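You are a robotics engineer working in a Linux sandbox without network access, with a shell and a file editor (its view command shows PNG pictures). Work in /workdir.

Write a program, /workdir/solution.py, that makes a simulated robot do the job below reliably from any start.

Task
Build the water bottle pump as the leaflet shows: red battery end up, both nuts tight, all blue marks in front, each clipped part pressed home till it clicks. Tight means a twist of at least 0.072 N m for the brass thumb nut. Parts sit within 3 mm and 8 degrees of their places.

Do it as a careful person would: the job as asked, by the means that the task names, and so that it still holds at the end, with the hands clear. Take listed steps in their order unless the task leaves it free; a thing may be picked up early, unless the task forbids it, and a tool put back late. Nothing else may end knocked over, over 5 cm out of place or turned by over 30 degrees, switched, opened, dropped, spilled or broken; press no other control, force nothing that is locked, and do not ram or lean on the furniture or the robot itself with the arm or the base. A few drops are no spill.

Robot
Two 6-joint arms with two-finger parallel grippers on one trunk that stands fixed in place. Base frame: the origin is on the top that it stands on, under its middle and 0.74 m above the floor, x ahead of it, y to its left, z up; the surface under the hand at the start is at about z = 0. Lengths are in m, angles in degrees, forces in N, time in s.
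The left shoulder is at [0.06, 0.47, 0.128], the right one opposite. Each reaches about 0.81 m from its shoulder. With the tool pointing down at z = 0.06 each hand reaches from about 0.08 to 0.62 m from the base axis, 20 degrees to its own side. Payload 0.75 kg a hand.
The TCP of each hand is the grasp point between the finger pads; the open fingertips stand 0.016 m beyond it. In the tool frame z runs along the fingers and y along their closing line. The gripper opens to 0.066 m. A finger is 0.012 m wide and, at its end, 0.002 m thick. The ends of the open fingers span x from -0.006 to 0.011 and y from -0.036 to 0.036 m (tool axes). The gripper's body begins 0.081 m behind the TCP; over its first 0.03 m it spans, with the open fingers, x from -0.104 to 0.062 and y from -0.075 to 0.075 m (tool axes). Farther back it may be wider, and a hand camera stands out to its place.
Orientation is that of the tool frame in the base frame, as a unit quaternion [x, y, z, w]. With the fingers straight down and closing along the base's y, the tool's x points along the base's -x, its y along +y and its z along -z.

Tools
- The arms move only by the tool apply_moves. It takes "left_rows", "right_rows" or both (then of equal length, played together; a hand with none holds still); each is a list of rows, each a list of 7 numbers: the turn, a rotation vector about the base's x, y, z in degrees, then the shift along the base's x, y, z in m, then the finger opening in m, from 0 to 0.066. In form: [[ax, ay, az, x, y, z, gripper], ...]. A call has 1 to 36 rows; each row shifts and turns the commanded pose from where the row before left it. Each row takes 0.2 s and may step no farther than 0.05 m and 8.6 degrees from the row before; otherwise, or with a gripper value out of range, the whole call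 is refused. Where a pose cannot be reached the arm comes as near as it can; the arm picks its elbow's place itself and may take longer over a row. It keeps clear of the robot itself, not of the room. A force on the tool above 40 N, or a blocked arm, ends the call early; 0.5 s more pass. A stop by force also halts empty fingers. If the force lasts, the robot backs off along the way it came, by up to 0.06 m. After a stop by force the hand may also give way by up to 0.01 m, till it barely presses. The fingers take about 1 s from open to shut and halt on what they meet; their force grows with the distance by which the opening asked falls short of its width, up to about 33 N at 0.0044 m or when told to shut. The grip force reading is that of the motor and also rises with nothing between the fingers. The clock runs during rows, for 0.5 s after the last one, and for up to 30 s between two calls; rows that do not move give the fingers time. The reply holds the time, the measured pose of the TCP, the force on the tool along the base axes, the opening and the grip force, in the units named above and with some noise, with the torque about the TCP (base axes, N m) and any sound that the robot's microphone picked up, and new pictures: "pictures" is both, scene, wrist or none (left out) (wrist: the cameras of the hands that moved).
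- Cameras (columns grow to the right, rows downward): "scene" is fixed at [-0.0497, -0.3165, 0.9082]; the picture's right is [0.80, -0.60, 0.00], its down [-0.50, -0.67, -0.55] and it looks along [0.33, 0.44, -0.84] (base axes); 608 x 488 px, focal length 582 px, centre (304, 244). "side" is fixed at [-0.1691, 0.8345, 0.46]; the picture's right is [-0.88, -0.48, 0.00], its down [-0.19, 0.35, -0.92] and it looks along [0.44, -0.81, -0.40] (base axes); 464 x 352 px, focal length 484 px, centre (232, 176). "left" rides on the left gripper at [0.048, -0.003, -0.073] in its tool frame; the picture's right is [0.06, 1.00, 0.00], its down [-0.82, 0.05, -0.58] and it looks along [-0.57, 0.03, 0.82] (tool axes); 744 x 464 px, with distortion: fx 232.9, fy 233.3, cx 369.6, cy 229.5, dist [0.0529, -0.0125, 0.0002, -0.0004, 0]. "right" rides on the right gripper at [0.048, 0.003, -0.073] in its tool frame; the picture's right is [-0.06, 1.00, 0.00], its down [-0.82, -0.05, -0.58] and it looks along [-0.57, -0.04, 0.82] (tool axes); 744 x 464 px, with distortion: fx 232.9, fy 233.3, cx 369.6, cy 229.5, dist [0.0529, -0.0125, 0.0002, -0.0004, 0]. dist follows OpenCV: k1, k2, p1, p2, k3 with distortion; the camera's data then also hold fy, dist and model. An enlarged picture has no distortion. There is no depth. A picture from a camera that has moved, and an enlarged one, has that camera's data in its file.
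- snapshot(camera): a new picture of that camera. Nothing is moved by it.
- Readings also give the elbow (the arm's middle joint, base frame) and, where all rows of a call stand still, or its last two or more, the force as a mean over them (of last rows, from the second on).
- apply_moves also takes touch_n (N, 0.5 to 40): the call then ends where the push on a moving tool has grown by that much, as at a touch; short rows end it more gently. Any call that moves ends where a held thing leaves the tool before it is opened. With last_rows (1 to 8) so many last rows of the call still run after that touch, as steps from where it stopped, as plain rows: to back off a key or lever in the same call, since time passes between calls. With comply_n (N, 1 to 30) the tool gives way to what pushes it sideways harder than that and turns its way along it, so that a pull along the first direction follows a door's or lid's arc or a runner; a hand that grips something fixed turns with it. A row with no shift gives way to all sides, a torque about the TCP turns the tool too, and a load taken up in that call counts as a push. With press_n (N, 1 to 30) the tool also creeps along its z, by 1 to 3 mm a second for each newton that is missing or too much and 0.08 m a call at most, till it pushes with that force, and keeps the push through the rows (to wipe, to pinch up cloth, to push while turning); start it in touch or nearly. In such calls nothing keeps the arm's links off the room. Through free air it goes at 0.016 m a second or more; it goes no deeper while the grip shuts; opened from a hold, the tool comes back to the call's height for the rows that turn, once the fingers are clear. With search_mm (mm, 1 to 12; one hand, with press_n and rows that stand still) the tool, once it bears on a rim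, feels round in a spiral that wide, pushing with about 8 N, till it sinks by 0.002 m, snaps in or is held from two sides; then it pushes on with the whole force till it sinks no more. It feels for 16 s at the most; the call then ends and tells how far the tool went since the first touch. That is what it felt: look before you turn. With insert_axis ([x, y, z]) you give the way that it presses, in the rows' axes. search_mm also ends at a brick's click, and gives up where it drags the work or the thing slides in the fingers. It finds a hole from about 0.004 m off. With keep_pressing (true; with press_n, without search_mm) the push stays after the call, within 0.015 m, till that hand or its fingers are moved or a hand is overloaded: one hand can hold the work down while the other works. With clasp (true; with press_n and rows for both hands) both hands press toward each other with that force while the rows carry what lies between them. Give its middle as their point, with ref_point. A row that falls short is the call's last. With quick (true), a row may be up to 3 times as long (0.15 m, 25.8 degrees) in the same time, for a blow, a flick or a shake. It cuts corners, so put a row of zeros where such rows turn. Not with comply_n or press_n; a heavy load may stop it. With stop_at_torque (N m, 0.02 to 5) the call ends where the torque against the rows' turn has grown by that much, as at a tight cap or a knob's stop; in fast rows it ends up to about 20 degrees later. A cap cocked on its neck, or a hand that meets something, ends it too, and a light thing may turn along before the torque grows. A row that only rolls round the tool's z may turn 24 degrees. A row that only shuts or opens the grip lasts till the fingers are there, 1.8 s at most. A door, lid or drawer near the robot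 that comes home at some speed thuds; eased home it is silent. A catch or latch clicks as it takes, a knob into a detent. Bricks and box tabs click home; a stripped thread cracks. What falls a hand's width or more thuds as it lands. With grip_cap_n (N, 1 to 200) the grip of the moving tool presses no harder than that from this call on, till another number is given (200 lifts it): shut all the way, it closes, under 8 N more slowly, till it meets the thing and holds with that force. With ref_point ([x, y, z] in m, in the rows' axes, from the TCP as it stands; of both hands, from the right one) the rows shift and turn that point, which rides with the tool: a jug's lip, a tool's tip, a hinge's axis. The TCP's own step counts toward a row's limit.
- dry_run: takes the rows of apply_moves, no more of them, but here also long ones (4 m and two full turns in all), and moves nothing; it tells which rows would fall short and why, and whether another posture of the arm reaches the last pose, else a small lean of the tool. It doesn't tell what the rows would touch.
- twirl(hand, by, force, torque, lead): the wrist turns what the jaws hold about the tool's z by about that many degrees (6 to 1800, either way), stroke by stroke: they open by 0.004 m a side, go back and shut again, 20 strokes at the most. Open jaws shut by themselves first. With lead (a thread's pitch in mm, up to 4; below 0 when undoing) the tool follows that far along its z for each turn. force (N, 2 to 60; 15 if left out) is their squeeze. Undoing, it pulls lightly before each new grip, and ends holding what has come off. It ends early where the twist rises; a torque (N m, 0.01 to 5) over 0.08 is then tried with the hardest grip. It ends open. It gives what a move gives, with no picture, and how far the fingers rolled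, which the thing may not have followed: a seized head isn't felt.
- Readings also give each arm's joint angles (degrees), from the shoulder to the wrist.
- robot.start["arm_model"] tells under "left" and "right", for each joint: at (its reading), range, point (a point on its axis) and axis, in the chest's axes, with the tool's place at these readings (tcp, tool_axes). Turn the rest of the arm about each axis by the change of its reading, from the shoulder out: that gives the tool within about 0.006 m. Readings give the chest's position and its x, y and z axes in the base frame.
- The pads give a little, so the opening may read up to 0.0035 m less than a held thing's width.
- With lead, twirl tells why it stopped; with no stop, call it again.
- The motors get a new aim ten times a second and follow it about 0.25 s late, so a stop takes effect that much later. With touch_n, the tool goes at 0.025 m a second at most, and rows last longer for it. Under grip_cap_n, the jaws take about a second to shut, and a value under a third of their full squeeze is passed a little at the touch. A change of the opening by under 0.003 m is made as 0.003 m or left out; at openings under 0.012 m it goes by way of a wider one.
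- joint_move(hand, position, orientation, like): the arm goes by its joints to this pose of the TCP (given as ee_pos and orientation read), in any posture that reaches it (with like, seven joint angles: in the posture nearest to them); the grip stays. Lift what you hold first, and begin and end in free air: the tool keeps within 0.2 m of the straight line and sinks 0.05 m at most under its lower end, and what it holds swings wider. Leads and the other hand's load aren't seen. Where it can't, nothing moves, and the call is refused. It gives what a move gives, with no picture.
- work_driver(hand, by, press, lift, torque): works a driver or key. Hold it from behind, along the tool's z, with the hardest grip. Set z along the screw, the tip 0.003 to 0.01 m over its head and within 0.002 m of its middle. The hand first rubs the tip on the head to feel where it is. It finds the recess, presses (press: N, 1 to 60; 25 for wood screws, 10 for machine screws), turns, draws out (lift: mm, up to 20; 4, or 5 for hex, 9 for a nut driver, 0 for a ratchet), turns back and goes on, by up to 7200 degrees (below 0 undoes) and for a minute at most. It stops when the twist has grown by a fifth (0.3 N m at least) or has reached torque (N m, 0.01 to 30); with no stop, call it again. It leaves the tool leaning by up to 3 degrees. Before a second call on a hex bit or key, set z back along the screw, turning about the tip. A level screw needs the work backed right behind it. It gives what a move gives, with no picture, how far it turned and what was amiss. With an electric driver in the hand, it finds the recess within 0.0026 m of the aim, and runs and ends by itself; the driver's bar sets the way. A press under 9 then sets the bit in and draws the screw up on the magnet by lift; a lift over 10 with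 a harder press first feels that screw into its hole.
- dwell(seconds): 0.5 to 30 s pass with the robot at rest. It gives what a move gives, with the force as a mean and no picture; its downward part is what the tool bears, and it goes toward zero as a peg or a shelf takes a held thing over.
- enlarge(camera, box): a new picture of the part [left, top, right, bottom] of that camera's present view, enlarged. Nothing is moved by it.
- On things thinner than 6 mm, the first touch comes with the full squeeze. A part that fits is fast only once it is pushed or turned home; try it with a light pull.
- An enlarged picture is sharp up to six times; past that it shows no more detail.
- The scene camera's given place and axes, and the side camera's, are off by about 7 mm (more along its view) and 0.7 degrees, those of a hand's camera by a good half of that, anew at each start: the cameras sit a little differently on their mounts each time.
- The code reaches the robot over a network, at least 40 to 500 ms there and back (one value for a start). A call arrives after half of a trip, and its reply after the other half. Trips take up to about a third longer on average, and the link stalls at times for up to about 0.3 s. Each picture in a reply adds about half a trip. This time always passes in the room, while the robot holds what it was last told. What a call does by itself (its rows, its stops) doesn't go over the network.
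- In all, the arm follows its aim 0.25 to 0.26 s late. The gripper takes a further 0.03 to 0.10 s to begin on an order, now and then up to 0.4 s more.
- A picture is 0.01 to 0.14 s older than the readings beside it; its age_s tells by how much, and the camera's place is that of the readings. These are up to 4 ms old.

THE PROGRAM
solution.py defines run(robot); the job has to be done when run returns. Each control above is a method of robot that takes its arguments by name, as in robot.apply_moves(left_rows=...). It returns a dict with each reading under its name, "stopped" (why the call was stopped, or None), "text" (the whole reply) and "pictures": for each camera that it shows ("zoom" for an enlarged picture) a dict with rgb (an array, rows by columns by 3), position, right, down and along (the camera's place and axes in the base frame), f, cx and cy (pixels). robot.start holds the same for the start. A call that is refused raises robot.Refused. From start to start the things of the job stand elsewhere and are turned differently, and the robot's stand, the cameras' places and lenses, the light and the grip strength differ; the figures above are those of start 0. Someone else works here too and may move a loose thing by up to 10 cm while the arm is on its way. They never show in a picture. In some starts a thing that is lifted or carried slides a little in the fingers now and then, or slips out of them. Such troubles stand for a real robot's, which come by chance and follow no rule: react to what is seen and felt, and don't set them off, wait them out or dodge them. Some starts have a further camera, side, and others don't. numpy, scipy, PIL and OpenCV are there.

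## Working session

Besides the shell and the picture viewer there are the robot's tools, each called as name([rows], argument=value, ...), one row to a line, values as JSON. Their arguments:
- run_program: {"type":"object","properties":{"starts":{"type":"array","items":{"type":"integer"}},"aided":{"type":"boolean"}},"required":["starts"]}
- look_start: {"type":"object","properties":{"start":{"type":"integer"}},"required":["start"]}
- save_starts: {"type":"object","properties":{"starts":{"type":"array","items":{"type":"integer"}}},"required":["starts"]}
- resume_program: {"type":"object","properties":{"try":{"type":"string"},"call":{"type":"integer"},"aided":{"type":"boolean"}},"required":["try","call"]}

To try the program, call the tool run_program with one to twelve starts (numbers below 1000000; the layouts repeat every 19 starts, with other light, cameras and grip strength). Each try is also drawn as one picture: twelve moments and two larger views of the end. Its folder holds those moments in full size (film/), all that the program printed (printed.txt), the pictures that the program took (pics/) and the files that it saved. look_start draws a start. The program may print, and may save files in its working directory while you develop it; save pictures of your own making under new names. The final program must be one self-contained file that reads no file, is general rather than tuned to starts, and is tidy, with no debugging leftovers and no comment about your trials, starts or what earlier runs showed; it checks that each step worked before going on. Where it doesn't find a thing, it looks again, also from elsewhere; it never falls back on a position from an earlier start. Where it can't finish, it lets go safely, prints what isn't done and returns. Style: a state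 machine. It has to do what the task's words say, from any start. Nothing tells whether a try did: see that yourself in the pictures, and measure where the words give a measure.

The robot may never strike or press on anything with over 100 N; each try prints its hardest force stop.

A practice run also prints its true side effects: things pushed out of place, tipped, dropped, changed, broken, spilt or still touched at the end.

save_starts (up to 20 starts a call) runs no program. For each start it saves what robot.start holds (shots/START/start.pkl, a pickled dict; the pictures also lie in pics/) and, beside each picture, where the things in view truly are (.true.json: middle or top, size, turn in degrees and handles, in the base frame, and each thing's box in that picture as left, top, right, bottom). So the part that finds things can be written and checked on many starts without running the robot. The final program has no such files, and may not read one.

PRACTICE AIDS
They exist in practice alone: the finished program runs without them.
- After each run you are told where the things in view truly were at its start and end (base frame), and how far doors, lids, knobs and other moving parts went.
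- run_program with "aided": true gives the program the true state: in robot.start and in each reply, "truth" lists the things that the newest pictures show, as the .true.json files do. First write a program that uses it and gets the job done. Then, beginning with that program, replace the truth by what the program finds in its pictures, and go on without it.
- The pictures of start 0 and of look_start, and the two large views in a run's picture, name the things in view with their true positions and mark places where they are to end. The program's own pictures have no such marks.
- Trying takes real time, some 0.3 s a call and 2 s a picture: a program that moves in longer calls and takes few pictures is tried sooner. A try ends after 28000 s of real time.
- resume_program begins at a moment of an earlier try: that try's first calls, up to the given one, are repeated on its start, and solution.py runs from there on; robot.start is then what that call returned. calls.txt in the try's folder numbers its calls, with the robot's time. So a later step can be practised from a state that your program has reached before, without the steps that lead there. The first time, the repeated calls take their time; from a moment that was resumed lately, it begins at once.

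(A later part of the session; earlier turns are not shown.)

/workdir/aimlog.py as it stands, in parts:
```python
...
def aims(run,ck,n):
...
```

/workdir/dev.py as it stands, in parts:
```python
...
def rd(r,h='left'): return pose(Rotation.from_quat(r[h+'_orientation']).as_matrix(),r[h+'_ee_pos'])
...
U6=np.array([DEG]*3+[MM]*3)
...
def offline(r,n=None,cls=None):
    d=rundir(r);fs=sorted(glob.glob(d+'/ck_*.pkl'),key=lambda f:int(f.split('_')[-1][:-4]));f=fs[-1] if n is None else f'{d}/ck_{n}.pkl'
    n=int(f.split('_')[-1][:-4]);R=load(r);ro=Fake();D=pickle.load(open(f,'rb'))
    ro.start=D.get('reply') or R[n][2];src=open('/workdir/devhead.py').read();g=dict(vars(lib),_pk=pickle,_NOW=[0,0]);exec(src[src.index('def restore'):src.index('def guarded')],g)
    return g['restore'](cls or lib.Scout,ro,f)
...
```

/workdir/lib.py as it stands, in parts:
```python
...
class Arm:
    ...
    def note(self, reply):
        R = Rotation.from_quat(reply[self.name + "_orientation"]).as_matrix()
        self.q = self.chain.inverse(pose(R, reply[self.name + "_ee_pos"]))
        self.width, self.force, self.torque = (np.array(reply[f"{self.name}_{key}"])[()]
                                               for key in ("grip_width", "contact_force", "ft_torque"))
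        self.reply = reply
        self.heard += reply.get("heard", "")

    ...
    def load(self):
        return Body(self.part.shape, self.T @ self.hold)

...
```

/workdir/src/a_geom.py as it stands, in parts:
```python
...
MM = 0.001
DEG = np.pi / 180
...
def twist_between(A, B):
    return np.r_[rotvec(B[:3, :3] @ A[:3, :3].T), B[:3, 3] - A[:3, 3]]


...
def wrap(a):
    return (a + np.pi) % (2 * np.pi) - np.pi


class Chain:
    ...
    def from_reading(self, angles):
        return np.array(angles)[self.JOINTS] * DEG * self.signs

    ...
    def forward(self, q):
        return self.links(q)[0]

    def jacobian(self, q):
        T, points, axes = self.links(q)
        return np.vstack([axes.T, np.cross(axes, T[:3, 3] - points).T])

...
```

```bash
cd /workdir; cat src/j_fit.py src/k_job.py; cat devhead.py; cat go.sh lg.sh
```

```text
# ---------------------------------------------------------------------------
# Fitting: putting a part into its seat, clipping it in or screwing it down
# ---------------------------------------------------------------------------

PROBES = [np.zeros(3)] * 2 + [rot(EZ * 2.4 * k) @ EX * (1 + 0.1 * k) * MM for k in range(7)]
THREAD, PITCH, TIGHT = 4.2 * MM, 0.7 * MM, 0.072
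STROKE, WEIGHING = 336 * DEG, 4.5 * MM
FREE_STROKES = int(THREAD / PITCH * 2 * np.pi / STROKE)
SPOUT_YAWS = [way * 5 * k ** 1.3 for k in range(9) for way in (1, -1)][1:]
GRIP_PUSHES, FIRM_PUSHES = (6, 11, 16), (8, 14, 20, 25, 30, 34)


class Fitter(Handler):
    def seat(self, part):
        return self.base.T @ part.seat

    def pump_views(self, arm, body, steep=False):
        """Views of the pump together with a body on or over it."""
        low, high = apply(self.base.T, BASE.low[2] * EZ), apply(body.T, [*body.shape.middle[:2], body.shape.high[2]])
        return self.close_ups(arm, body, (low + high) / 2, np.hypot(norm(high - low) / 2, 0.05), steep)

    def measure_pump(self, views, part, screens):
        """Find where the base has got to in its nest, by itself and the parts that are clipped to it; tell whether it is there."""
        fitted = [other for other in self.parts if other.fitted]
        firm = [self.base, *(other for other in fitted if other.kind.pushes and other.name != "spout")]
        level = self.base.T @ shift(z=part.seat[2, 3] + (self.frame - self.base.T)[2, 3])
        fit = fit_bodies(views, firm, level, spread_of([0.1, 0.1, 1], [1, 1, 0.15]), 3 * MM,
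                         [body for body in screens if body not in firm])
        trace("pump", fit.score, fit.count, twist_between(level, fit.T) / UNITS, twist_between(self.frame, self.base.T) / UNITS)
        if fit.score < 0.25:
            return False
        self.base.T = pose(rot(EZ * rotvec(fit.T)[2]), fit.T[:3, 3]) @ shift(z=-part.seat[2, 3])
        for other in fitted:
            other.T = self.seat(other)
        keep(views, "pump", part.name, self.base.T)
        return True

    def gauge(self, arm):
        """Measure the pump and the part that an arm holds over it, with the help of the other hand's camera."""
        views = self.pump_views(self.other(arm), arm.load)
        self.measure_hold(arm, views)
        return self.measure_pump(views, arm.part, [arm.load, *self.screens(self.other(arm), [])])

    def line_up(self, arm, seat, height):
        """Bring the held part exactly over a pose, a little above the height where it would first touch."""
        goal, point = seat @ inv(arm.hold), arm.hold[:3, 3]
        if arm.joints(np.array([goal, shift(z=(height + 9) * MM) @ goal]))[1].min() < 0:
            raise Trouble(f"the {arm.part.name} is held so that its seat is out of reach")
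        for _ in range(4):
            arm.approach(goal, -EZ, height + np.array([9, 6, 3]), point)
            if norm((arm.load.T - seat)[:2, 3]) < 0.8 * MM:
                break

    def insert(self, touch):
        """Put the held part into its seat; where it catches, lift it and try again a little aside."""
        arm, part = touch.arm, touch.arm.part
        entry, spin = part.kind.entry, inv(self.seat(part)) @ touch.T
        bottom = 3 * MM + THREAD * (part.name == "nut") * 0.85
        self.close_in(arm, touch.tool, -EZ, (entry + 18) * MM, (entry + 12) * MM)
        if not self.gauge(arm):
            raise Trouble("the pump is not where it should be")
        height, pump_hangs_on = entry * MM, False
        for attempt, probe in enumerate(PROBES):
            if attempt in (2, 6) and height < (entry - 4) * MM:
                self.measure_hold(arm)
            elif attempt in (2, 6):
                arm.slide(0.012 * EZ, free=False)
                pump_hangs_on = not self.gauge(arm)
            seat = shift(*probe) @ self.seat(part) @ spin
            self.line_up(arm, seat, min(height / MM, entry))
            arm.heard = ""
            height = self.sink(arm, arm.hold[:3, 3], seat[:3, 3])
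            trace("sunk", part.name, attempt, height / MM)
            fingers_land = height < (entry - 1.5) * MM and self.obstacles([part]).hand_gap(arm.T, arm.width) < 0.3 * MM
            if height < bottom + 1.5 * MM * fingers_land or arm.clicked or pump_hangs_on:
                return
        self.back_off(arm, EZ, (entry + 15) * MM - height)
        raise Trouble(f"the {part.name} does not go into its seat")

    def press(self, arm, T, forces):
        """Push harder and harder till a clip is heard."""
        for force in forces:
            if not arm.clicked:
                arm.bear_down(T, force)
                trace("  press", force, (apply(arm.T, FINGERTIP) - apply(T, FINGERTIP)) / MM, arm.force, arm.heard)
        arm.relax()

    def reach_for(self, part, choices, margin, height):
        """Bring the better placed hand to a height over a seated part, as in one of some grasps; tell arm and pose."""
        spins = SPINS if part.kind.round else SPINS[:1]
        tools = np.array([self.seat(part) @ spin @ grasp.T for spin in spins for grasp in choices])
        obstacles, opening = self.obstacles([part]), choices[0].width + 2 * margin
        crowding = [np.exp(-obstacles.hand_gap(T, opening, 3 * MM) / MM) for T in tools]
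        costs = {arm: posture_costs(arm, tools) + 5 * tilts(tools) ** 2 + crowding for arm in self.arms}
        arm = min(self.arms, key=lambda arm: costs[arm].min())
        tool, arm.opening, arm.heard = tools[costs[arm].argmin()], opening, ""
        self.close_in(arm, tool, -EZ, 0.028, 0.02)
        arm.approach(tool, -EZ, np.linspace(14, height / MM, 3))
        return arm, tool

    def push_home(self, part):
        """Press a part into its clip with the fingertips; tell whether it clicked."""
        arm, tool = self.reach_for(part, part.kind.pushes, 0, 5 * MM)
        self.sink(arm, FINGERTIP, apply(tool, FINGERTIP))
        self.press(arm, tool, FIRM_PUSHES)
        self.back_off(arm, EZ, 0.02)
        return arm.clicked

    def square_up(self, part):
        """Take hold of the spout, which swivels in its seat till it is clipped in, and turn its arm the right way."""
        askew = twist_between(self.seat(part), part.T)[2]
        choices = [replace(grasp, T=turn(EZ, askew / DEG) @ grasp.T) for grasp in part.kind.pushes]
        arm, _ = self.reach_for(part, choices, 7 * MM, 0)
        arm.grip(0)
        arm.roll_to(arm.aim[5] + askew, rows=4)
        arm.part, arm.grasp, arm.hold = part, choices[0], inv(arm.T) @ self.seat(part)

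    def wind_back(self, arm, place):
        """Roll the open fingers back round a nut, and once more if they are not centred on its place by then."""
        for attempt in range(6):
            if attempt:
                arm.queue([np.r_[arm.aim[:5], 0]])
            arm.roll_to(-STROKE / 2)
            miss = place - apply(arm.T, FINGERTIP * EZ)
            trace("  centre", -miss / MM, tilts(arm.T) * 45, arm.force)
            if norm(miss[:2]) > 8 * MM:
                break
            arm.nudge(miss * [0.6, 0.6, 0.45])
            if norm(miss * [1, 1, 0.6]) < (1.7 + 0.15 * attempt) * MM:
                return
        raise Trouble("the fingers do not get round the nut")

    def screw_down(self, part):
        """Run a nut down its thread in whole strokes of the wrist, and then tighten it; tell whether it is tight."""
        arm, tool = self.reach_for(part, part.kind.grasps[:1], 4.5 * MM, 5 * MM)
        opening, place = arm.opening, apply(tool, FINGERTIP * EZ) + 2.5 * MM * EZ
        drags, tight, gripped = [], False, True
        while gripped and not tight and len(drags) < 3 * FREE_STROKES:
            self.wind_back(arm, place)
            drags.append(-arm.torque[2])
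            arm.grip(0)
            arm.nudge(-WEIGHING * EZ)
            part.strokes += 1
            if part.strokes <= FREE_STROKES:
                arm.roll_to(STROKE / 2, stop_at_torque=4 * TIGHT)
            else:
                tight = self.tighten(arm, np.median(drags))
            gripped = arm.width > 9 * MM
            trace("  stroke", arm.q[5] / DEG, (apply(arm.T, FINGERTIP * EZ) - place) / MM, arm.force, arm.torque, arm.width / MM, arm.heard)
            arm.nudge(WEIGHING * EZ)
            arm.grip(opening)
        self.back_off(arm, EZ, 0.025)
        return tight and gripped

    def tighten(self, arm, drag):
        """Roll on step by step till the twist beyond the wrist's own drag is surely over what is asked, for all its noise."""
        excess = 0
        while excess < 2 * TIGHT and arm.aim[5] < STROKE / 2:
            arm.roll_to(min(arm.aim[5] + 14 * DEG, STROKE / 2))
            excess = max(0, excess + arm.torque[2] - drag - 1.3 * TIGHT)
            trace("  tighten", arm.q[5] / DEG, arm.torque[2], drag, arm.width / MM)
        return excess >= 2 * TIGHT

    def examine(self, part):
        """Look how a part sits in the pump; tell whether it is in its seat, but for what fastening it will make up."""
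        arm, body = self.arms[1], Body(part.shape, self.seat(part))
        views, screens = self.pump_views(arm, body, steep=part.name == "spout"), self.screens(arm, [part])
        if not self.measure_pump(views, part, [body, *screens]):
            raise Trouble("the pump is not where it should be")
        start = shift(z=THREAD * (part.name == "nut")) @ self.seat(part)
        fits = {yaw: fit_part(views, part.shape, start @ turn(EZ, yaw), spread_of(3, [1.5, 1.5, 3]), 5 * MM, screens, guesses=4)
                for yaw in (SPOUT_YAWS if part.name == "spout" else (0,))}
        fit = fits[max(fits, key=lambda yaw: fits[yaw].score * fits[yaw].count ** 0.7 * (300 - abs(yaw)))]
        offset = twist_between(self.seat(part), fit.T)
        trace("RESULT", part.name, fit.score, offset / UNITS)
        keep(views, "result", part.name, fit.T)
        if fit.score < 0.2:
            return False
        part.T = fit.T
        return norm(offset[3:5]) < 3 * MM and offset[5] < (8 if part.name == "nut" or part.kind.pushes else 2.5) * MM


# ---------------------------------------------------------------------------
# The job as a state machine: each state does its work and returns the next state
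# ---------------------------------------------------------------------------

class Job(Fitter):
    PATIENCE = 8

    def __init__(self, robot):
        super().__init__(robot)
        self.setbacks, self.trouble, self.last_seen = 0, None, None

    @property
    def part(self):
        """The part that the leaflet asks for next."""
        return next((part for part in self.parts if not part.fitted), None)

    @property
    def holder(self):
        return next((arm for arm in self.arms if arm.part), None)

    def planner(self):
        return Planner(self, self.part, self.seat(self.part))

    def getting_ready(self):
        picture = self.robot.snapshot(camera="scene")["pictures"]["scene"]
        T = board_guesses(View(picture, camera_pose(picture)))[0].T
        self.lay_out(pose(rot(EZ * rotvec(T)[2]), [*T[:2, 3], BOARD_TOP]))
        for arm in self.arms[::-1]:
            self.park(self.other(arm))
            self.calibrate(arm)
        return self.surveying

    def surveying(self):
        self.survey()
        self.last_seen = self.frame[:3, 3]
        return self.locating

    def locating(self):
        if self.part.T is None:
            self.search(self.part, self.last_seen)
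        self.inspect(self.part)
        return self.taking

    def taking(self):
        if shove := self.planner().shove():
            self.shove(self.part, *shove)
            self.setbacks += 0.5
            return self.locating
        if not (touches := self.planner().plan()):
            self.fence(CLOSE_CLUTTER)
            raise Trouble(f"there is no way to bring the {self.part.name} to its seat")
        self.take(self.part, touches[0])
        return self.carrying

    def carrying(self):
        planner = self.planner()
        touch, *later = planner.plan()[1:] or [planner.laying(self.holder)]
        if touch.at_seat:
            self.insert(touch)
            return self.releasing
        self.setbacks += 0.5
        if touch.in_air:
            self.hand_over(touch, later[0])
            return self.carrying
        self.put_down(touch)
        return self.locating

    def releasing(self):
        arm, part = self.holder, self.part
        if part.kind.pushes:
            self.press(arm, arm.T, FIRM_PUSHES if part.name == "spout" else GRIP_PUSHES)
        self.let_go(arm)
        part.secured = bool(part.kind.pushes) and arm.clicked
        return self.checking

    def checking(self):
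        """A part that stays silent under three firm pushes is left as it sits, and reported."""
        part = self.part
        if not self.examine(part) and not part.secured:
            self.setbacks += 1
            return self.locating
        if part.name == "nut":
            return self.screwing
        if not part.kind.pushes or part.secured or part.pushed == 3:
            return self.going_on
        part.pushed += 1
        return self.squaring if part.name == "spout" else self.clipping

    def screwing(self):
        self.part.secured = self.screw_down(self.part)
        if not self.part.secured:
            raise Trouble("the nut does not get tight")
        return self.going_on

    def clipping(self):
        self.part.secured = self.push_home(self.part)
        return self.going_on if self.part.secured else self.checking

    def squaring(self):
        self.square_up(self.part)
        return self.releasing

    def going_on(self):
        part = self.part
        part.T, part.fitted = self.seat(part), True
        self.setbacks, self.snags, self.doubted, self.last_seen = 0, [], [], self.frame[:3, 3]
        self.fence(CLUTTER)
        return self.locating if self.part else self.finishing

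    def finishing(self):
        for arm in self.arms:
            self.park(arm)

    def recovering(self):
        """Get the hands clear, see whether they still hold what they should, and go on from there."""
        if self.last_seen is None:
            return self.getting_ready
        for arm in sorted(self.arms, key=lambda arm: bool(arm.part)):
            self.snags += [arm.calibration.tool(arm.goal)] * (3 if arm.astray else 1)
            arm.wait(1.2 if arm.part else 0.5)
            if arm.part and arm.width < 0.5 * MM:
                self.last_seen, arm.part.T, arm.part = arm.load.middle, None, None
            if not arm.part and arm.opening == 0 and arm.width > 0.5 * MM:
                self.let_go(arm)
            if self.obstacles(arm=arm).arm_gap(arm, arm.q) < 8 * MM:
                arm.trim *= 0
                arm.relax()
                self.back_off(arm, EZ if arm.part else -arm.T[:3, 2], 0.02)
        if self.holder:
            self.measure_hold(self.holder)
            return self.carrying
        if not self.part:
            return self.finishing
        place = self.last_seen if self.part.T is None else self.part.middle
        over_seat = norm((place - self.seat(self.part)[:3, 3])[:2]) < 0.045 and place[2] > 0.05
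        return self.checking if over_seat else self.locating

    def giving_up(self):
        """Lay down what is held and take the hands away."""
        while arm := self.holder:
            self.put_down(self.planner().laying(arm))
        return self.finishing

    def work(self, state):
        while state and self.setbacks < self.PATIENCE + 4:
            try:
                trace("STATE", state.__name__, self.part and self.part.name, checkpoint(self, state.__name__))
                state = state()
                if self.setbacks >= self.PATIENCE and state not in (None, self.going_on, self.finishing):
                    state = self.giving_up
            except (Trouble, self.robot.Refused, np.linalg.LinAlgError) as trouble:
                trace("TROUBLE", trouble)
                self.setbacks, self.trouble, state = self.setbacks + 1, trouble, self.recovering
        for part in self.parts:
            if part.fitted and part.kind.pushes and not part.secured:
                print(f"The {part.name} was not heard to click.")
        if self.part:
            print(f"Not finished ({self.trouble}). Not fitted:", ", ".join(part.name for part in self.parts if not part.fitted))


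def run(robot):
    job = Job(robot)
    job.work(job.getting_ready)

# ---- development only ----
import pickle as _pk, time as _tm, sys as _sys
cv2.setNumThreads(1)
_LOG = open('log.txt', 'w', buffering=1)
_NOW = [0, 0]
UNITS = np.array([DEG] * 3 + [MM] * 3)
def log(*a):
    print(f'[{_NOW[0]} {_NOW[1]:.0f}s cpu{_tm.process_time():.0f}]', *[np.round(x, 2).tolist() if isinstance(x, np.ndarray) else round(float(x), 3) if isinstance(x, (float, np.floating)) else x for x in a], file=_LOG)
trace = log
class Rec:
    def __init__(s, robot):
        s._r = robot; s.start = robot.start; s.Refused = robot.Refused
        s._f = open('rec.pkl', 'wb'); s.n = 0; s.spent = {}; s.truth = {}
        s._put('start', {}, robot.start)
    def _put(s, name, kw, r):
        s.last = r
        if "left_ee_pos" in r: s.full = r
        r = dict(r)
        _NOW[:] = s.n, r.get('time_s', _NOW[1])
        r['pictures'] = {c: dict(p, rgb=None) for c, p in r.get('pictures', {}).items()}
        _pk.dump((name, kw, r), s._f); s._f.flush()
    def __getattr__(s, name):
        f = getattr(s._r, name)
        def call(**kw):
            t = _tm.time()
            r = f(**kw)
            s.n += 1
            c = s.spent.setdefault(name, [0, 0]); c[0] += 1; c[1] = round(c[1] + _tm.time() - t, 2)
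            s._put(name, kw, r)
            if r.get('stopped') or 'heard' in r or name not in ('apply_moves', 'enlarge') or len(kw) > 1 and name == 'apply_moves':
                log('   >', name, {k: v for k, v in kw.items() if 'rows' not in k and k not in ('position', 'like', 'orientation')}, r.get('stopped'), [l for l in r['text'].splitlines() if not l.startswith(('left_', 'right_', 'chest', 'time_s'))])
            return r
        return call
_VIEWS = open('views.pkl', 'wb')
def keep(views, *tag):
    _pk.dump(dict(tag=tag, call=_NOW[0], views=[dict(T=v.T, f=v.f, centre=v.centre, grey=v.grey, png=cv2.imencode('.png', v.rgb)[1], clear=cv2.imencode('.png', (v.clear * 255).astype(np.uint8))[1], tag=tag) for v in views]), _VIEWS); _VIEWS.flush()
_SKIP = ("force", "torque", 'robot', 'arms', 'parts', 'fixtures', 'zones', 'chain', 'calibration', 'part', 'reply', 'q', 'width', 'shape')
def checkpoint(c, name):
    own = lambda o: {k: v for k, v in vars(o).items() if k not in _SKIP and type(v).__module__ in ('builtins', 'numpy') and not callable(v)}
    _pk.dump(dict(reply={k: v for k, v in c.robot.full.items() if k not in ("pictures", "truth")}, cell=own(c), base=c.base.T if c.fixtures else None, parts=[own(p) for p in c.parts], arms=[(dict(own(a), grasp=a.grasp and vars(a.grasp)), own(a.calibration), vars(a.chain), a.part and c.parts.index(a.part)) for a in c.arms]), open(f'ck_{_NOW[0]}.pkl', 'wb'))
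    return ''
def restore(cls, robot, path):
    d = _pk.load(open(path, 'rb'))
    s0 = _pk.load(open('/workdir/shots/1/start.pkl', 'rb'))
    robot.start = {**s0, **robot.start, 'arm_model': s0['arm_model'], 'pictures': s0['pictures']}
    robot.n = _NOW[0] = int(path.split('_')[-1][:-4])
    c = cls(robot); vars(c).update(d['cell']); c.lay_out(c.frame); c.fence(CLUTTER)
    if d.get('base') is not None: c.base.T = d['base']
    for p, v in zip(c.parts, d['parts']): vars(p).update(v, seat=p.seat)
    for a, (v, w, ch, i) in zip(c.arms, d['arms']):
        vars(a).update(v); vars(a.calibration).update(w); vars(a.chain).update(ch); a.grasp = a.grasp and Grasp(**a.grasp); a.note(robot.start); a.part = None if i is None else c.parts[i]
    return c
def guarded(f):
    def g(robot):
        import traceback
        try: f(robot)
        except Exception as e:
            log(traceback.format_exc()); print('EXC', repr(e)[:150])
    return g
def describe(t):
    if t is None: return 'held'
    z = t.tool[:3, 2]; x = t.tool[:3, 0]
    return f"{t.arm.name[0]}({t.tool[0,3]*100:.0f},{t.tool[1,3]*100:.0f} t{angle(z,-EZ)/DEG:.0f}@{np.arctan2(z[1],z[0])/DEG:.0f} x@{np.arctan2(x[1],x[0])/DEG:.0f} p{angle(t.grasp.T[:3,2],-EZ)/DEG:.0f} c{t.grasp.cost} o{(t.opening-t.grasp.width)*500:.1f})"
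#!/bin/bash
# go.sh RUN CALL 'python statement' [exp files]
cd /workdir; d=$(python3 -c "from dev import rundir;print(rundir('$1'))")
cat > exp/go.py <<EOF
@guarded
def run(robot):
    c=restore(${CLS:-Job},Rec(robot),'$d/ck_$2.pkl')
    $3
EOF
shift 3; ./mk.sh "$@" exp/go.py; echo $d; date
#!/bin/bash
# lg.sh RUN [grep -E pattern] [from call] [to call]
cd /workdir; d=$(ls -d runs/$(printf %03d ${1%%:*})_start$( [[ $1 == *:* ]] && echo ${1##*:} || echo '*'))
for x in $d; do echo "== $x"; awk -v a=${3:-0} -v b=${4:-99999} '{n=substr($1,2)+0; if ($1 !~ /^\[/ || (n>=a && n<=b)) print}' $x/log.txt | grep -E "${2:-.}" | sed -E 's/^\[([0-9]+) [0-9]+s cpu[0-9]+\]/\1/; s/, / /g' | cut -c1-${W:-170}; done
```

```bash
cd /workdir; ./lg.sh 37:53 'STATE|TROUBLE|plan|approach' 380 440; ls runs/037_start53 | head -30
```

```text
== runs/037_start53
383 STATE releasing circuit 
385 STATE checking circuit 
391 STATE going_on circuit 
391 STATE locating nut 
395 STATE taking nut 
395 plan nut 0.649 l(24,-8 t0@74 x@78 p0 c0.0 o4.5) l(33,12 t0@0 x@-180 p0 c0.0 o3.0)
398   approach 24.0 [-0.59 -3.44 11.36] [-0.05 0.14 -0.14] [-2.5 8.7 0.0]
400   approach 15.0 [0.18 0.63 -7.45] [0.75 0.35 -0.08] [3.4 -11.7 0.1]
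400 TROUBLE the left hand has met something
400 STATE recovering nut 
403 STATE locating nut 
408 STATE taking nut 
408 plan nut 0.584 l(24,-8 t0@95 x@-104 p0 c0.0 o7.0) l(33,12 t0@0 x@-180 p0 c0.0 o3.0)
411   approach 24.0 [-0.58 -4.2 10.06] [-0.24 -0.18 -0.29] [-3.9 8.9 -0.7]
413   approach 15.0 [0.27 1.0 -7.84] [0.68 0.32 0.01] [4.2 -11.9 -0.9]
413 TROUBLE the left hand has met something
413 STATE recovering nut 
416 STATE locating nut 
421 STATE taking nut 
421 plan nut 0.603 l(24,-8 t0@82 x@165 p0 c0.0 o7.0) l(33,12 t0@0 x@0 p0 c0.0 o3.0)
424   approach 24.0 [-0.41 -5.22 7.98] [0.21 0.12 -0.14] [0.8 -3.1 -0.6]
426   approach 15.0 [-0.49 5.04 -12.9] [0.76 0.47 -0.05] [4.1 -11.8 0.6]
426 TROUBLE the left hand has met something
426 STATE recovering nut 
429 STATE locating nut 
434 STATE taking nut 
434 plan nut 0.599 l(24,-8 t0@-174 x@0 p0 c0.0 o7.0) l(33,12 t0@0 x@0 p0 c0.0 o3.0)
437   approach 24.0 [2.65 -4.03 10.51] [-0.18 0.18 -0.0] [-1.7 6.7 0.1]
440   approach 15.0 [0.25 3.66 -13.04] [0.63 0.44 0.07] [2.9 -9.8 -0.4]
440 TROUBLE the left hand has met something
440 STATE recovering nut 
calls.txt
ck_0.pkl
ck_115.pkl
ck_117.pkl
ck_122.pkl
ck_127.pkl
ck_138.pkl
ck_156.pkl
ck_158.pkl
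ck_164.pkl
ck_169.pkl
ck_179.pkl
ck_202.pkl
ck_207.pkl
ck_213.pkl
ck_226.pkl
ck_230.pkl
ck_240.pkl
ck_259.pkl
ck_264.pkl
ck_269.pkl
ck_274.pkl
ck_284.pkl
ck_304.pkl
ck_306.pkl
ck_311.pkl
ck_316.pkl
ck_326.pkl
ck_347.pkl
ck_349.pkl
```

```bash
cd /workdir; ./lg.sh 37 'TROUBLE'; cat dev.py aimlog.py
```

```text
== runs/037_start51
674 TROUBLE the right hand has met something
856 TROUBLE the right arm has fallen short
== runs/037_start52
== runs/037_start53
400 TROUBLE the left hand has met something
413 TROUBLE the left hand has met something
426 TROUBLE the left hand has met something
440 TROUBLE the left hand has met something
453 TROUBLE the left hand has met something
466 TROUBLE the left hand has met something
479 TROUBLE the left hand has met something
492 TROUBLE the left hand has met something
== runs/037_start55
166 TROUBLE the head was not where it was expected
537 TROUBLE the nut does not get tight
613 TROUBLE the shell was not where it was expected
== runs/037_start61
744 TROUBLE the lid was not where it was expected
== runs/037_start65
526 TROUBLE the left hand has met something
1039 TROUBLE the key does not go into its seat
1139 TROUBLE the key does not go into its seat
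== runs/037_start66
830 TROUBLE the spout was not where it was expected
860 TROUBLE the spout was not where it was expected
872 TROUBLE the spout was not where it was expected
909 TROUBLE the spout was not where it was expected
944 TROUBLE the spout was not where it was expected
976 TROUBLE the spout was not where it was expected
1010 TROUBLE the spout was not where it was expected
1045 TROUBLE the spout was not where it was expected
== runs/037_start68
164 TROUBLE the head has been moved
790 TROUBLE the left hand has met something
998 TROUBLE the right hand has met something
1011 TROUBLE the right hand has met something
== runs/037_start69
== runs/037_start73
217 TROUBLE the head has been moved
227 TROUBLE the head was not where it was expected
791 TROUBLE the left hand has met something
804 TROUBLE the left hand has met something
981 TROUBLE the left hand has met something
1078 TROUBLE the key does not go into its seat
== runs/037_start75
== runs/037_start82
166 TROUBLE the left arm has fallen short
import pickle,glob,os,json,sys
import numpy as np, cv2
from PIL import Image
from lib import *
np.set_printoptions(precision=2,suppress=True,linewidth=200)
def rundir(k):
    if os.path.isdir(str(k)): return k
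    if k in (None,'last'): return sorted(glob.glob('/workdir/runs/*'),key=os.path.getmtime)[-1]
    k=str(k)
    if ':' in k:
        a,b=k.split(':'); return sorted(glob.glob(f'/workdir/runs/{int(a):03d}_start{b}'))[0]
    return sorted(glob.glob(f'/workdir/runs/{int(k):03d}_*'))[0]
def load(k=None):
    d=rundir(k); out=[]
    with open(d+'/rec.pkl','rb') as f:
        while True:
            try: out.append(pickle.load(f))
            except EOFError: break
    return out
def chains(s=None):
    s=s or pickle.load(open('/workdir/shots/1/start.pkl','rb'))
    return {h:Chain(s['arm_model'][h],np.array(s['chest position'])) for h in ('left','right')}
def rd(r,h='left'): return pose(Rotation.from_quat(r[h+'_orientation']).as_matrix(),r[h+'_ee_pos'])
def loadp(k=None):
    """records with lazily loaded pictures: p['file']"""
    d=rundir(k);R=load(k)
    import collections
    G=collections.defaultdict(dict)
    for f in glob.glob(d+'/pics/*.png'):
        n,c=os.path.basename(f)[:-4].split('_',1);G[int(n)][c]=f
    ns=iter(sorted(G))
    for n,kw,r in R:
        if r['pictures']:
            g=G[next(ns,None)]
            for c,p in r['pictures'].items(): p['file']=g.get(c)
    return R
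def pic(p):
    return dict(p,rgb=np.array(Image.open(p['file']).convert('RGB')))
def draw(view,bodies,others=(),crop=True,size=460,col=(255,255,0),pad=25):
    E=visible_edges(view,bodies,others,most=3000)
    px=view.project(E[0]);px=px[view.shows(E[0])] if len(px) else px;H,W=view.clear.shape
    l,t,r,b=0,0,W,H
    if crop and len(px):
        l,r=int(max(0,px.real.min()-pad)),int(min(W,px.real.max()+pad));t,b=int(max(0,px.imag.min()-pad)),int(min(H,px.imag.max()+pad))
    s=size/max(r-l,b-t)
    im=(255*(view.rgb[t:b,l:r]/255.)**0.7).astype(np.uint8)
    im=cv2.resize(im,None,fx=s,fy=s,interpolation=cv2.INTER_CUBIC if s>1 else cv2.INTER_AREA)
    for p in px:
        x,y=int((p.real+.5-l)*s),int((p.imag+.5-t)*s)
        if 0<=x<im.shape[1] and 0<=y<im.shape[0]: im[y:y+1+(size>500),x:x+2]=col
    return im
def tile(ims,out,cols=4):
    w=max(i.shape[1] for i in ims);rows=[ims[i:i+cols] for i in range(0,len(ims),cols)]
    hs=[max(i.shape[0] for i in r) for r in rows]
    W=np.zeros((sum(hs),w*min(cols,len(ims)),3),np.uint8);y=0
    for r,h in zip(rows,hs):
        for k,i in enumerate(r): W[y:y+i.shape[0],k*w:k*w+i.shape[1]]=i
        y+=h
    Image.fromarray(W).save(out)
def undist(p):
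    p=pic(p) if p.get('rgb') is None else p
    if 'dist' not in p: return p
    K=np.array([[p['f'],0,p['cx']-.5],[0,p['fy'],p['cy']-.5],[0,0,1]]);K2=K.copy();K2[1,1]=p['f']
    return dict(p,rgb=cv2.undistort(p['rgb'],K,p['dist'],None,K2))
U6=np.array([DEG]*3+[MM]*3)
def trueframe(s): return shift(.345,.035 if int(s)%19 in(4,6,9,12,17,18) else .085,.009)
def ortho(v,T,a,b,ra,rb,res,grid=10,gam=.55):
    """plane through T's origin spanned by axes a (right), b (up); mm"""
    x,y=np.meshgrid(np.arange(*ra,res),np.arange(rb[1],rb[0],-res))
    im=sample(v.rgb,v.project(apply(T,(x[...,None]*a+y[...,None]*b)*MM)));im=(255*(im/255.)**gam).astype(np.uint8);o=im.copy()
    for u in range(-(-ra[0]//grid)*grid,ra[1],grid):
        c=int((u-ra[0])/res);cv2.line(o,(c,0),(c,len(o)),(255,255,0));cv2.putText(im,str(u),(c-10,12),0,.38,(0,255,255))
    for u in range(-(-rb[0]//grid)*grid,rb[1],grid):
        c=int((rb[1]-u)/res);cv2.line(o,(0,c),(o.shape[1],c),(255,255,0));cv2.putText(im,str(u),(0,c-2),0,.38,(0,255,255))
    return cv2.addWeighted(im,.8,o,.2,0)
import lib
lib.trace=lambda *a:None;lib.UNITS=UNITS=U6;lib.keep=lambda *a:None
def kept(k=None):
    out=[]
    with open(rundir(k)+'/views.pkl','rb') as f:
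        while True:
            try: out.append(pickle.load(f))
            except (EOFError,pickle.UnpicklingError): break
    return out
def asview(d):
    c=d['centre']+.5+.5j;v=View(dict(rgb=cv2.imdecode(d['png'],1),f=d['f'],cx=c.real,cy=c.imag),d['T'])
    v.clear=cv2.imdecode(d['clear'],0).astype(np.float32)/255;v.levels[0]*=v.clear[...,None];v.tag=d['tag'];v.grey=d.get('grey',0);return v
def describe(t):
    if t is None: return 'held'
    z = t.tool[:3, 2]; x = t.tool[:3, 0]
    return f"{t.arm.name[0]}({t.tool[0,3]*100:.0f},{t.tool[1,3]*100:.0f} t{angle(z,-EZ)/DEG:.0f}@{np.arctan2(z[1],z[0])/DEG:.0f} x@{np.arctan2(x[1],x[0])/DEG:.0f} p{angle(t.grasp.T[:3,2],-EZ)/DEG:.0f} c{t.grasp.cost} o{(t.opening-t.grasp.width)*500:.1f})"
lib.describe=describe
class Fake:
    Refused=ValueError
def offline(r,n=None,cls=None):
    d=rundir(r);fs=sorted(glob.glob(d+'/ck_*.pkl'),key=lambda f:int(f.split('_')[-1][:-4]));f=fs[-1] if n is None else f'{d}/ck_{n}.pkl'
    n=int(f.split('_')[-1][:-4]);R=load(r);ro=Fake();D=pickle.load(open(f,'rb'))
    ro.start=D.get('reply') or R[n][2];src=open('/workdir/devhead.py').read();g=dict(vars(lib),_pk=pickle,_NOW=[0,0]);exec(src[src.index('def restore'):src.index('def guarded')],g)
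    return g['restore'](cls or lib.Scout,ro,f)
def truecell(s,cls=None,seed=None):
    from tru import things
    ro=Fake();ro.start=pickle.load(open('/workdir/shots/1/start.pkl','rb'));c=(cls or lib.Job)(ro);c.lay_out(trueframe(s));c.fence(CLUTTER)
    N={'board':'circuit'}
    for t in things(s):
        n=t['name'].split()[-1];n=N.get(n,n) if 'parts' not in t['name'] else ''
        p=next((p for p in c.parts if p.name==n and p.T is None),None)
        if p:
            tl=t.get('tilt',0);tl=tl if tl>60 else 0
            p.T=shift(*t['centre'])@turn(EZ,t['yaw']+90)@turn(EY,-tl*(-1 if n=='motor' and 'FLIP' not in os.environ else 1))@shift(*-p.shape.middle)
            if n=='spout':
                Ts=[p.T@shift(*p.shape.middle)@turn(EZ,a)@shift(*-p.shape.middle) for a in range(-25,26)]
                g=[c.zones.distance(apply(T,p.shape.hull)).min() for T in Ts];p.T=shift(z=max(0,-max(g)))@Ts[np.argmax(g)] if tl else p.T
            if 5<t.get('tilt',0)<60: p.T[2,3]=.009
    for a in c.arms:
        if seed is not None: a.calibration.adopt(np.random.default_rng([seed,s,len(a.name)]).normal(size=18)*a.calibration.DOUBT*np.r_[np.ones(6)*.8,np.ones(6)*.4,np.zeros(6)])
        a.q=c.home(a)
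    return c
from dev import *
def aims(run,ck,n):
    c=offline(run,ck,lib.Job);R=load(run)
    cmd={a.name:a.chain.forward(a.aim) for a in c.arms};A={a.name:a for a in c.arms};out=[]
    for i in range(ck+1,min(ck+n,len(R))):
        name,kw,r=R[i]
        for h in cmd:
            if name=='joint_move' and kw['hand']==h: cmd[h]=pose(Rotation.from_quat(kw['orientation']).as_matrix(),kw['position'])
            elif h+'_rows' in kw:
                for row in kw[h+'_rows']: cmd[h]=nudged(cmd[h],np.array(row[:6])*[DEG,DEG,DEG,1,1,1])
            else: continue
            a=A[h];a.note(r);a.trim*=0;aim=a.chain.inverse(cmd[h]);sag,fr=a.play(a.q)
            out.append(dict(i=i,h=h,q=a.q,aim=aim,sag=sag,fr=fr,tip=apply(a.T,FINGERTIP*EZ),F=a.force,M=a.torque,w=a.width,stop=r['stopped'],rows=len(kw.get(h+'_rows',[])),T=a.T))
            if r['stopped']: cmd[h]=a.chain.forward(a.aim_for(a.q))
    return c,out
if __name__=='__main__':
    c,out=aims(sys.argv[1],int(sys.argv[2]),int(sys.argv[3]));seat=c.seat(c.part)[:3,3]
    print('fr',out[-1]['fr']/DEG,'q',out[-1]['q']/DEG)
    for o in out: print(o['i'],o['h'][0],o['rows'],'roll %4.0f'%(o['q'][5]/DEG),'dev',wrap(o['q']-o['aim']-o['sag'])/DEG,'tip',np.round((o['tip']-seat)/MM,1),'F',o['F'],'w %.1f'%(o['w']/MM),'STOP' if o['stop'] else '')
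```

```bash
cd /workdir; export OMP_NUM_THREADS=1 OPENBLAS_NUM_THREADS=1; for s in 51:674 65:526 68:790 68:998 73:791 73:981 51:856 82:166; do st=${s%%:*}; c=${s##*:}; W=190 ./lg.sh 37:$st 'TROUBLE|plan|approach|>' $((c-12)) $c | tail -7; done; ls runs/*/rec.pkl | wc -l; ls runs/037*/rec.pkl
```

```text
== runs/037_start51
664 plan shell 0.639 held r(34,8 t30@91 x@89 p30 c0 o3.0)
667   approach 97.0 [0.48 1.34 3.3] [-0.53 0.22 -0.12] [-1.9 -4.5 -0.3]
674   approach 94.0 [-0.37 -1.27 -7.1] [-0.13 0.17 -0.55] [6.1 11.0 3.3]
674 TROUBLE the right hand has met something
== runs/037_start65
521 plan nut 0.647 l(22,-8 t0@13 x@19 p0 c0.0 o4.5) l(34,6 t0@0 x@179 p0 c0.0 o3.0)
524   approach 24.0 [5.23 -1.75 6.4] [-0.14 0.27 0.73] [1.9 -7.9 1.1]
526   approach 15.0 [-0.82 2.63 -7.87] [0.26 0.13 0.0] [3.5 -12.2 0.4]
526 TROUBLE the left hand has met something
== runs/037_start68
778    > apply_moves {} None ["left joints allow a turn about the tool's z of: [280.0 -60.0]" 'heard: snap']
785 plan lid 0.537 l(15,-12 t0@5 x@133 p0 c0.0 o4.5) l(36,9 t0@0 x@-91 p0 c0.0 o3.0)
788   approach 24.0 [2.63 -2.68 15.65] [-0.63 -0.08 0.06] [-0.9 7.6 -0.5]
790   approach 15.0 [-3.13 1.2 -7.59] [0.81 0.1 -0.26] [-0.2 4.1 -0.6]
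790 TROUBLE the left hand has met something
== runs/037_start68
986   approach 0.0 [0.07 0.32 -0.39] [-0.52 0.6 0.46] [-3.7 -1.2 0.6]
989 plan key 0.706 held r(36,7 t29@28 x@29 p29 c0 o3.0)
992   approach 17.5 [2.03 -4.13 -6.81] [-0.06 -0.41 -0.43] [3.6 8.0 2.3]
998   approach 14.5 [-1.51 -0.27 7.42] [0.37 -0.6 -0.08] [-2.3 -7.9 -2.5]
998 TROUBLE the right hand has met something
== runs/037_start73
786 plan lid 0.468 l(32,-6 t0@35 x@91 p0 c0.0 o4.5) l(34,8 t0@0 x@90 p0 c0.0 o3.0)
789   approach 24.0 [0.43 -4.35 10.4] [-0.35 -0.19 -0.09] [-5.1 8.0 -1.5]
791   approach 15.0 [-0.93 0.69 -10.82] [0.82 0.13 -0.0] [3.9 -7.8 -0.2]
791 TROUBLE the left hand has met something
== runs/037_start73
976 plan key 0.586 l(26,-14 t15@-86 x@-86 p15 c0.0 o7.0) l(34,6 t15@-1 x@-1 p15 c0.0 o3.0)
979   approach 24.0 [0.9 -4.58 10.34] [-1.41 -0.6 -0.47] [-1.0 3.9 1.1]
981   approach 15.0 [-0.34 0.49 -8.57] [0.32 0.22 -0.23] [-4.0 8.9 -0.2]
981 TROUBLE the left hand has met something
== runs/037_start51
848    > apply_moves {} None ["right joints allow a turn about the tool's z of: [40.0 -300.0]" 'heard: snap']
856 TROUBLE the right arm has fallen short
== runs/037_start82
160 plan head 4.016 l(15,36 t50@47 x@-133 p130 c0.0 o4.5) l(24,9 t40@80 x@80 p130 c0.0 o7.0) l(24,10 t45@-100 x@80 p45 c0.0 o7.0) l(23,15 t45@-0 x@-0 p45 c0.0 o7.0) l(24,15 t0@0 x@120 p0 c0.
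162   approach 24.0 [-1.66 -2.17 -0.03] [-0.15 0.33 -0.66] [0.3 0.7 1.1]
164   approach 15.0 [-0.6 -0.99 -0.05] [0.14 0.03 -0.04] [-0.1 -1.0 1.1]
165   approach 9.0 [-1.39 -1.19 2.32] [0.21 0.01 -0.21] [-0.3 0.9 1.0]
166 TROUBLE the left arm has fallen short
100
runs/037_start51/rec.pkl
runs/037_start52/rec.pkl
runs/037_start53/rec.pkl
runs/037_start55/rec.pkl
runs/037_start61/rec.pkl
runs/037_start75/rec.pkl
runs/037_start82/rec.pkl
```

```bash
cd /workdir; export OMP_NUM_THREADS=1 OPENBLAS_NUM_THREADS=1; python3 - <<'EOF'
from aimlog import *
for ck in (395,408,421,434):
    c,out=aims('37:53',ck,8)
    for o in out:
        a=c.arms[o['h']=='right']
        J=a.chain.jacobian(o['q'])
        print(o['i'],o['h'][0],o['rows'],'bend %.0f aimbend %.0f'%((o['q'][2]-a.chain.crook)/DEG,(o['aim'][2]-a.chain.crook)/DEG),'dev',wrap(o['q']-o['aim']-o['sag'])/DEG,'fr',o['fr']/DEG,'sag',o['sag'][:3]/DEG,'cart',twist_between(a.chain.forward(o['aim']),a.chain.forward(o['q']))[3:]/MM,o['F'])
    print()
print(c.arms[0].chain.upper,c.arms[0].chain.fore,c.arms[0].chain.crook/DEG, c.arms[0].chain.limits/DEG)
EOF
```

```text
396 r 29 bend 97 aimbend 97 dev [ 0.47  0.16 -0.58  0.08  0.13 -0.15] fr [0.31 0.41 0.52 0.2  0.17 0.25] sag [0.   0.57 0.69] cart [ 0.85  2.3  -3.6 ] [2.  0.  1.1]
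397 l 23 bend 14 aimbend 16 dev [ 0.2   0.9  -2.93  0.05  1.52 -0.17] fr [0.31 0.86 0.52 0.2  0.17 0.25] sag [0.   1.41 0.68] cart [  1.74   1.76 -11.82] [-3.2  8.9 -0.5]
398 l 3 bend 11 aimbend 15 dev [-0.15  1.56 -4.45  0.06  2.37 -0.12] fr [0.31 0.86 0.52 0.2  0.17 0.25] sag [0.   1.41 0.68] cart [ -1.45   0.07 -10.73] [-2.5  8.7  0. ]
400 l 4 bend 21 aimbend 23 dev [-0.11  1.99 -2.97  0.14  1.23 -0.08] fr [0.31 0.86 0.52 0.2  0.17 0.25] sag [0.   1.4  0.69] cart [ -1.     0.88 -22.56] [  3.4 -11.7   0.1]
402 l 5 bend 14 aimbend 16 dev [ 0.04  0.4  -1.92 -0.08  0.75  0.03] fr [0.31 0.86 0.52 0.2  0.17 0.25] sag [0.   1.41 0.69] cart [ -0.15   0.91 -11.98] [-3.4 10.6 -0.8]

409 r 16 bend 97 aimbend 97 dev [ 0.59  0.24 -0.87 -0.15  0.35  0.17] fr [0.31 0.41 0.52 0.2  0.17 0.25] sag [0.   0.57 0.69] cart [ 1.15  2.   -2.4 ] [3.1 1.4 2.2]
410 l 23 bend 14 aimbend 16 dev [ 0.04  0.58 -2.48  0.25  1.21  0.26] fr [0.31 0.86 0.52 0.2  0.17 0.25] sag [0.   1.41 0.69] cart [  0.88   1.34 -10.94] [-3.3  9.2 -0.2]
411 l 3 bend 12 aimbend 16 dev [-0.21  1.32 -3.96  0.29  1.84  0.02] fr [0.31 0.86 0.52 0.2  0.17 0.25] sag [0.   1.41 0.68] cart [ -0.98  -0.63 -10.82] [-3.9  8.9 -0.7]
413 l 4 bend 21 aimbend 23 dev [-0.11  1.99 -2.72  0.16  0.98 -0.16] fr [0.31 0.86 0.52 0.2  0.17 0.25] sag [0.   1.4  0.69] cart [ -0.86   0.88 -23.84] [  4.2 -11.9  -0.9]
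415 l 5 bend 11 aimbend 16 dev [ 0.01  2.03 -4.96  0.16  2.49  0.03] fr [0.31 0.86 0.52 0.2  0.17 0.25] sag [0.   1.41 0.68] cart [  0.64   0.22 -12.89] [-0.9  2.6  0.6]

422 r 16 bend 96 aimbend 97 dev [ 0.41  0.5  -1.06 -0.04  0.28  0.46] fr [0.31 0.41 0.52 0.2  0.17 0.25] sag [0.   0.58 0.69] cart [ 2.55  1.7  -2.5 ] [3.6 0.5 2.3]
423 l 23 bend 9 aimbend 16 dev [ 0.09  3.21 -7.59  0.26  4.05  0.14] fr [0.31 0.86 0.51 0.2  0.17 0.25] sag [0.   1.41 0.68] cart [  1.91  -0.01 -11.37] [-3.   7.6 -1.1]
424 l 3 bend 6 aimbend 14 dev [-0.18  4.04 -8.47  0.16  4.15 -0.14] fr [0.31 0.87 0.51 0.2  0.17 0.25] sag [0.   1.41 0.68] cart [ -0.85  -1.61 -15.46] [ 0.8 -3.1 -0.6]
426 l 4 bend 26 aimbend 29 dev [-0.01  2.29 -3.22  0.05  1.23  0.02] fr [0.31 0.85 0.52 0.2  0.17 0.25] sag [0.   1.39 0.68] cart [  0.02   0.3  -23.77] [  4.1 -11.8   0.6]
428 l 5 bend 17 aimbend 21 dev [ 0.04  1.65 -4.47  0.06  2.4   0.04] fr [0.31 0.86 0.52 0.2  0.17 0.25] sag [0.   1.4  0.69] cart [  0.68  -0.02 -11.2 ] [-2.9 11.  -1. ]

435 r 26 bend 97 aimbend 97 dev [ 0.38  0.06 -0.36 -0.15  0.02  0.31] fr [0.31 0.41 0.52 0.2  0.17 0.25] sag [0.   0.57 0.69] cart [ 0.35  1.1  -4.3 ] [1.5 0.4 0.6]
436 l 28 bend 13 aimbend 16 dev [ 0.22  1.35 -3.9  -0.15  1.96 -0.13] fr [0.31 0.86 0.52 0.2  0.17 0.25] sag [0.   1.41 0.68] cart [  1.59   0.85 -11.48] [-2.9  9.3 -0.1]
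437 l 3 bend 9 aimbend 14 dev [ 0.07  2.42 -5.61 -0.03  2.57 -0.04] fr [0.31 0.86 0.51 0.2  0.17 0.25] sag [0.   1.41 0.68] cart [  0.94  -0.71 -13.58] [-1.7  6.7  0.1]
440 l 4 bend 24 aimbend 27 dev [ 0.14  2.13 -3.28  0.    1.38  0.03] fr [0.31 0.86 0.52 0.2  0.17 0.25] sag [0.   1.39 0.68] cart [  1.16   0.98 -22.02] [ 2.9 -9.8 -0.4]

0.30591889448021997 0.3000089332003299 11.223250774218421 [[-175.  175.]
 [-104.   70.]
 [   2.  178.]
 [-175.  175.]
 [-105.  126.]
 [-175.  175.]]
```

```bash
cd /workdir; export OMP_NUM_THREADS=1 OPENBLAS_NUM_THREADS=1; python3 - <<'EOF'
from aimlog import *
R=load('37:53')
c=offline('37:53',421,lib.Job);a=c.arms[0]
for i in (396,397,398,400,423,424,426,428,437,440):
    r=R[i][2];a.note(r)
    jr=a.chain.from_reading(r['left_joint angles'])
    print(i,'read',jr/DEG,'mine',a.q/DEG,'fk diff',twist_between(a.chain.forward(jr),rd(r))/U6, r['left_elbow'])
print(a.calibration.errors[:6]/DEG,a.calibration.errors[6:9]/DEG,a.calibration.errors[9:12]/MM)
print(R[423][2]['text'])
EOF
```

```text
396 read [ -1.1 -21.1 106.9   0.5  94.5  -2.8] mine [ -1.04 -21.06 106.91   0.45  94.51  -2.72] fk diff [-0.05  0.06 -0.02  0.03  0.08 -0.22] [0.0079, 0.4711, 0.429]
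397 read [-71.   59.4  24.6  -0.1  96.5  28.4] mine [-71.02  59.24  24.84  -0.17  96.35  28.37] fk diff [-0.09  0.04  0.01 -0.4  -0.16  0.38] [0.1538, 0.1972, 0.2301]
398 read [-71.   60.   22.7  -0.1  97.7  28.8] mine [-71.02  60.14  22.42  -0.17  97.87  28.77] fk diff [ 0.    0.07 -0.   -0.4  -0.18  0.05] [0.1539, 0.196, 0.2261]
400 read [-70.9  58.   31.9  -0.1  91.3  29. ] mine [-70.9   58.03  31.89  -0.09  91.27  28.91] fk diff [-0.   -0.01  0.08  0.04 -0.07 -0.24] [0.154, 0.2001, 0.236]
423 read [-71.1  61.4  20.5  -0.   98.7 -57.9] mine [-71.13  61.52  20.18   0.04  98.91 -58.03] fk diff [ 0.03 -0.03  0.1  -0.2  -0.06  0.4 ] [0.154, 0.194, 0.219]
424 read [-71.1  63.7  16.   -0.  101.1 -57.9] mine [-71.11  62.8   17.71  -0.07 100.15 -58.02] fk diff [-0.15  0.02  0.1  -0.29 -0.02  0.41] [0.156, 0.1912, 0.208]
426 read [-70.8  55.8  37.3  -0.2  88.2 -57.6] mine [-70.79  55.74  37.37  -0.17  88.11 -57.69] fk diff [-0.06 -0.05  0.09  0.21 -0.06  0.2 ] [0.153, 0.2041, 0.247]
428 read [-70.8  57.8  28.5  -0.1  94.6 -57.7] mine [-70.75  57.71  28.58  -0.11  94.52 -57.66] fk diff [-0.08 -0.01  0.01  0.46  0.04  0.44] [0.1539, 0.2001, 0.238]
437 read [-70.7  61.6  19.7  -0.2  99.1 107.2] mine [-70.7   61.07  20.66  -0.26  98.59 107.2 ] fk diff [-0.09  0.03 -0.01 -0.31  0.15  0.41] [0.1559, 0.194, 0.2191]
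440 read [-70.7  56.7  35.5  -0.2  89.  107.2] mine [-70.73  56.59  35.69  -0.22  88.88 107.22] fk diff [-0.05  0.01 -0.04 -0.34 -0.02  0.14] [0.153, 0.2021, 0.243]
[ 0.22  0.61 -0.41 -0.42 -0.46  2.41] [-0.02 -0.47  0.21] [-16.87   0.08  -0.94]
time_s: 789.0
left_ee_pos: [0.2499, -0.0853, 0.0621]
left_orientation: [0.114, 0.993, 0.005, -0.002]
left_contact_force: [-3.0, 7.6, -1.1]
left_ft_torque: [-0.04, 0.04, -0.04]
left_grip_width: 0.0283
left_grip_force: 0.0
left_joint angles: [71.1, 61.4, 0.0, 20.5, 0.0, 98.7, 57.9]
left_elbow: [0.154, 0.194, 0.219]
right_ee_pos: [0.3003, -0.4708, 0.2534]
right_orientation: [0.001, 1.0, -0.017, 0.003]
right_contact_force: [3.4, 1.3, 2.4]
right_ft_torque: [-0.07, 0.09, -0.06]
right_grip_width: 0.066
right_grip_force: 0.0
right_joint angles: [1.4, -22.5, 0.0, 107.7, -2.0, 94.6, 1.3]
right_elbow: [-0.0001, -0.4708, 0.4281]
left joints allow a turn about the tool's z of: [230.0, -110.0]
chest position: [0.0, 0.0, 0.1278]
chest axes: [[1.0, 0.0, 0.0], [0.0, 1.0, 0.0], [0.0, 0.0, 1.0]]
```

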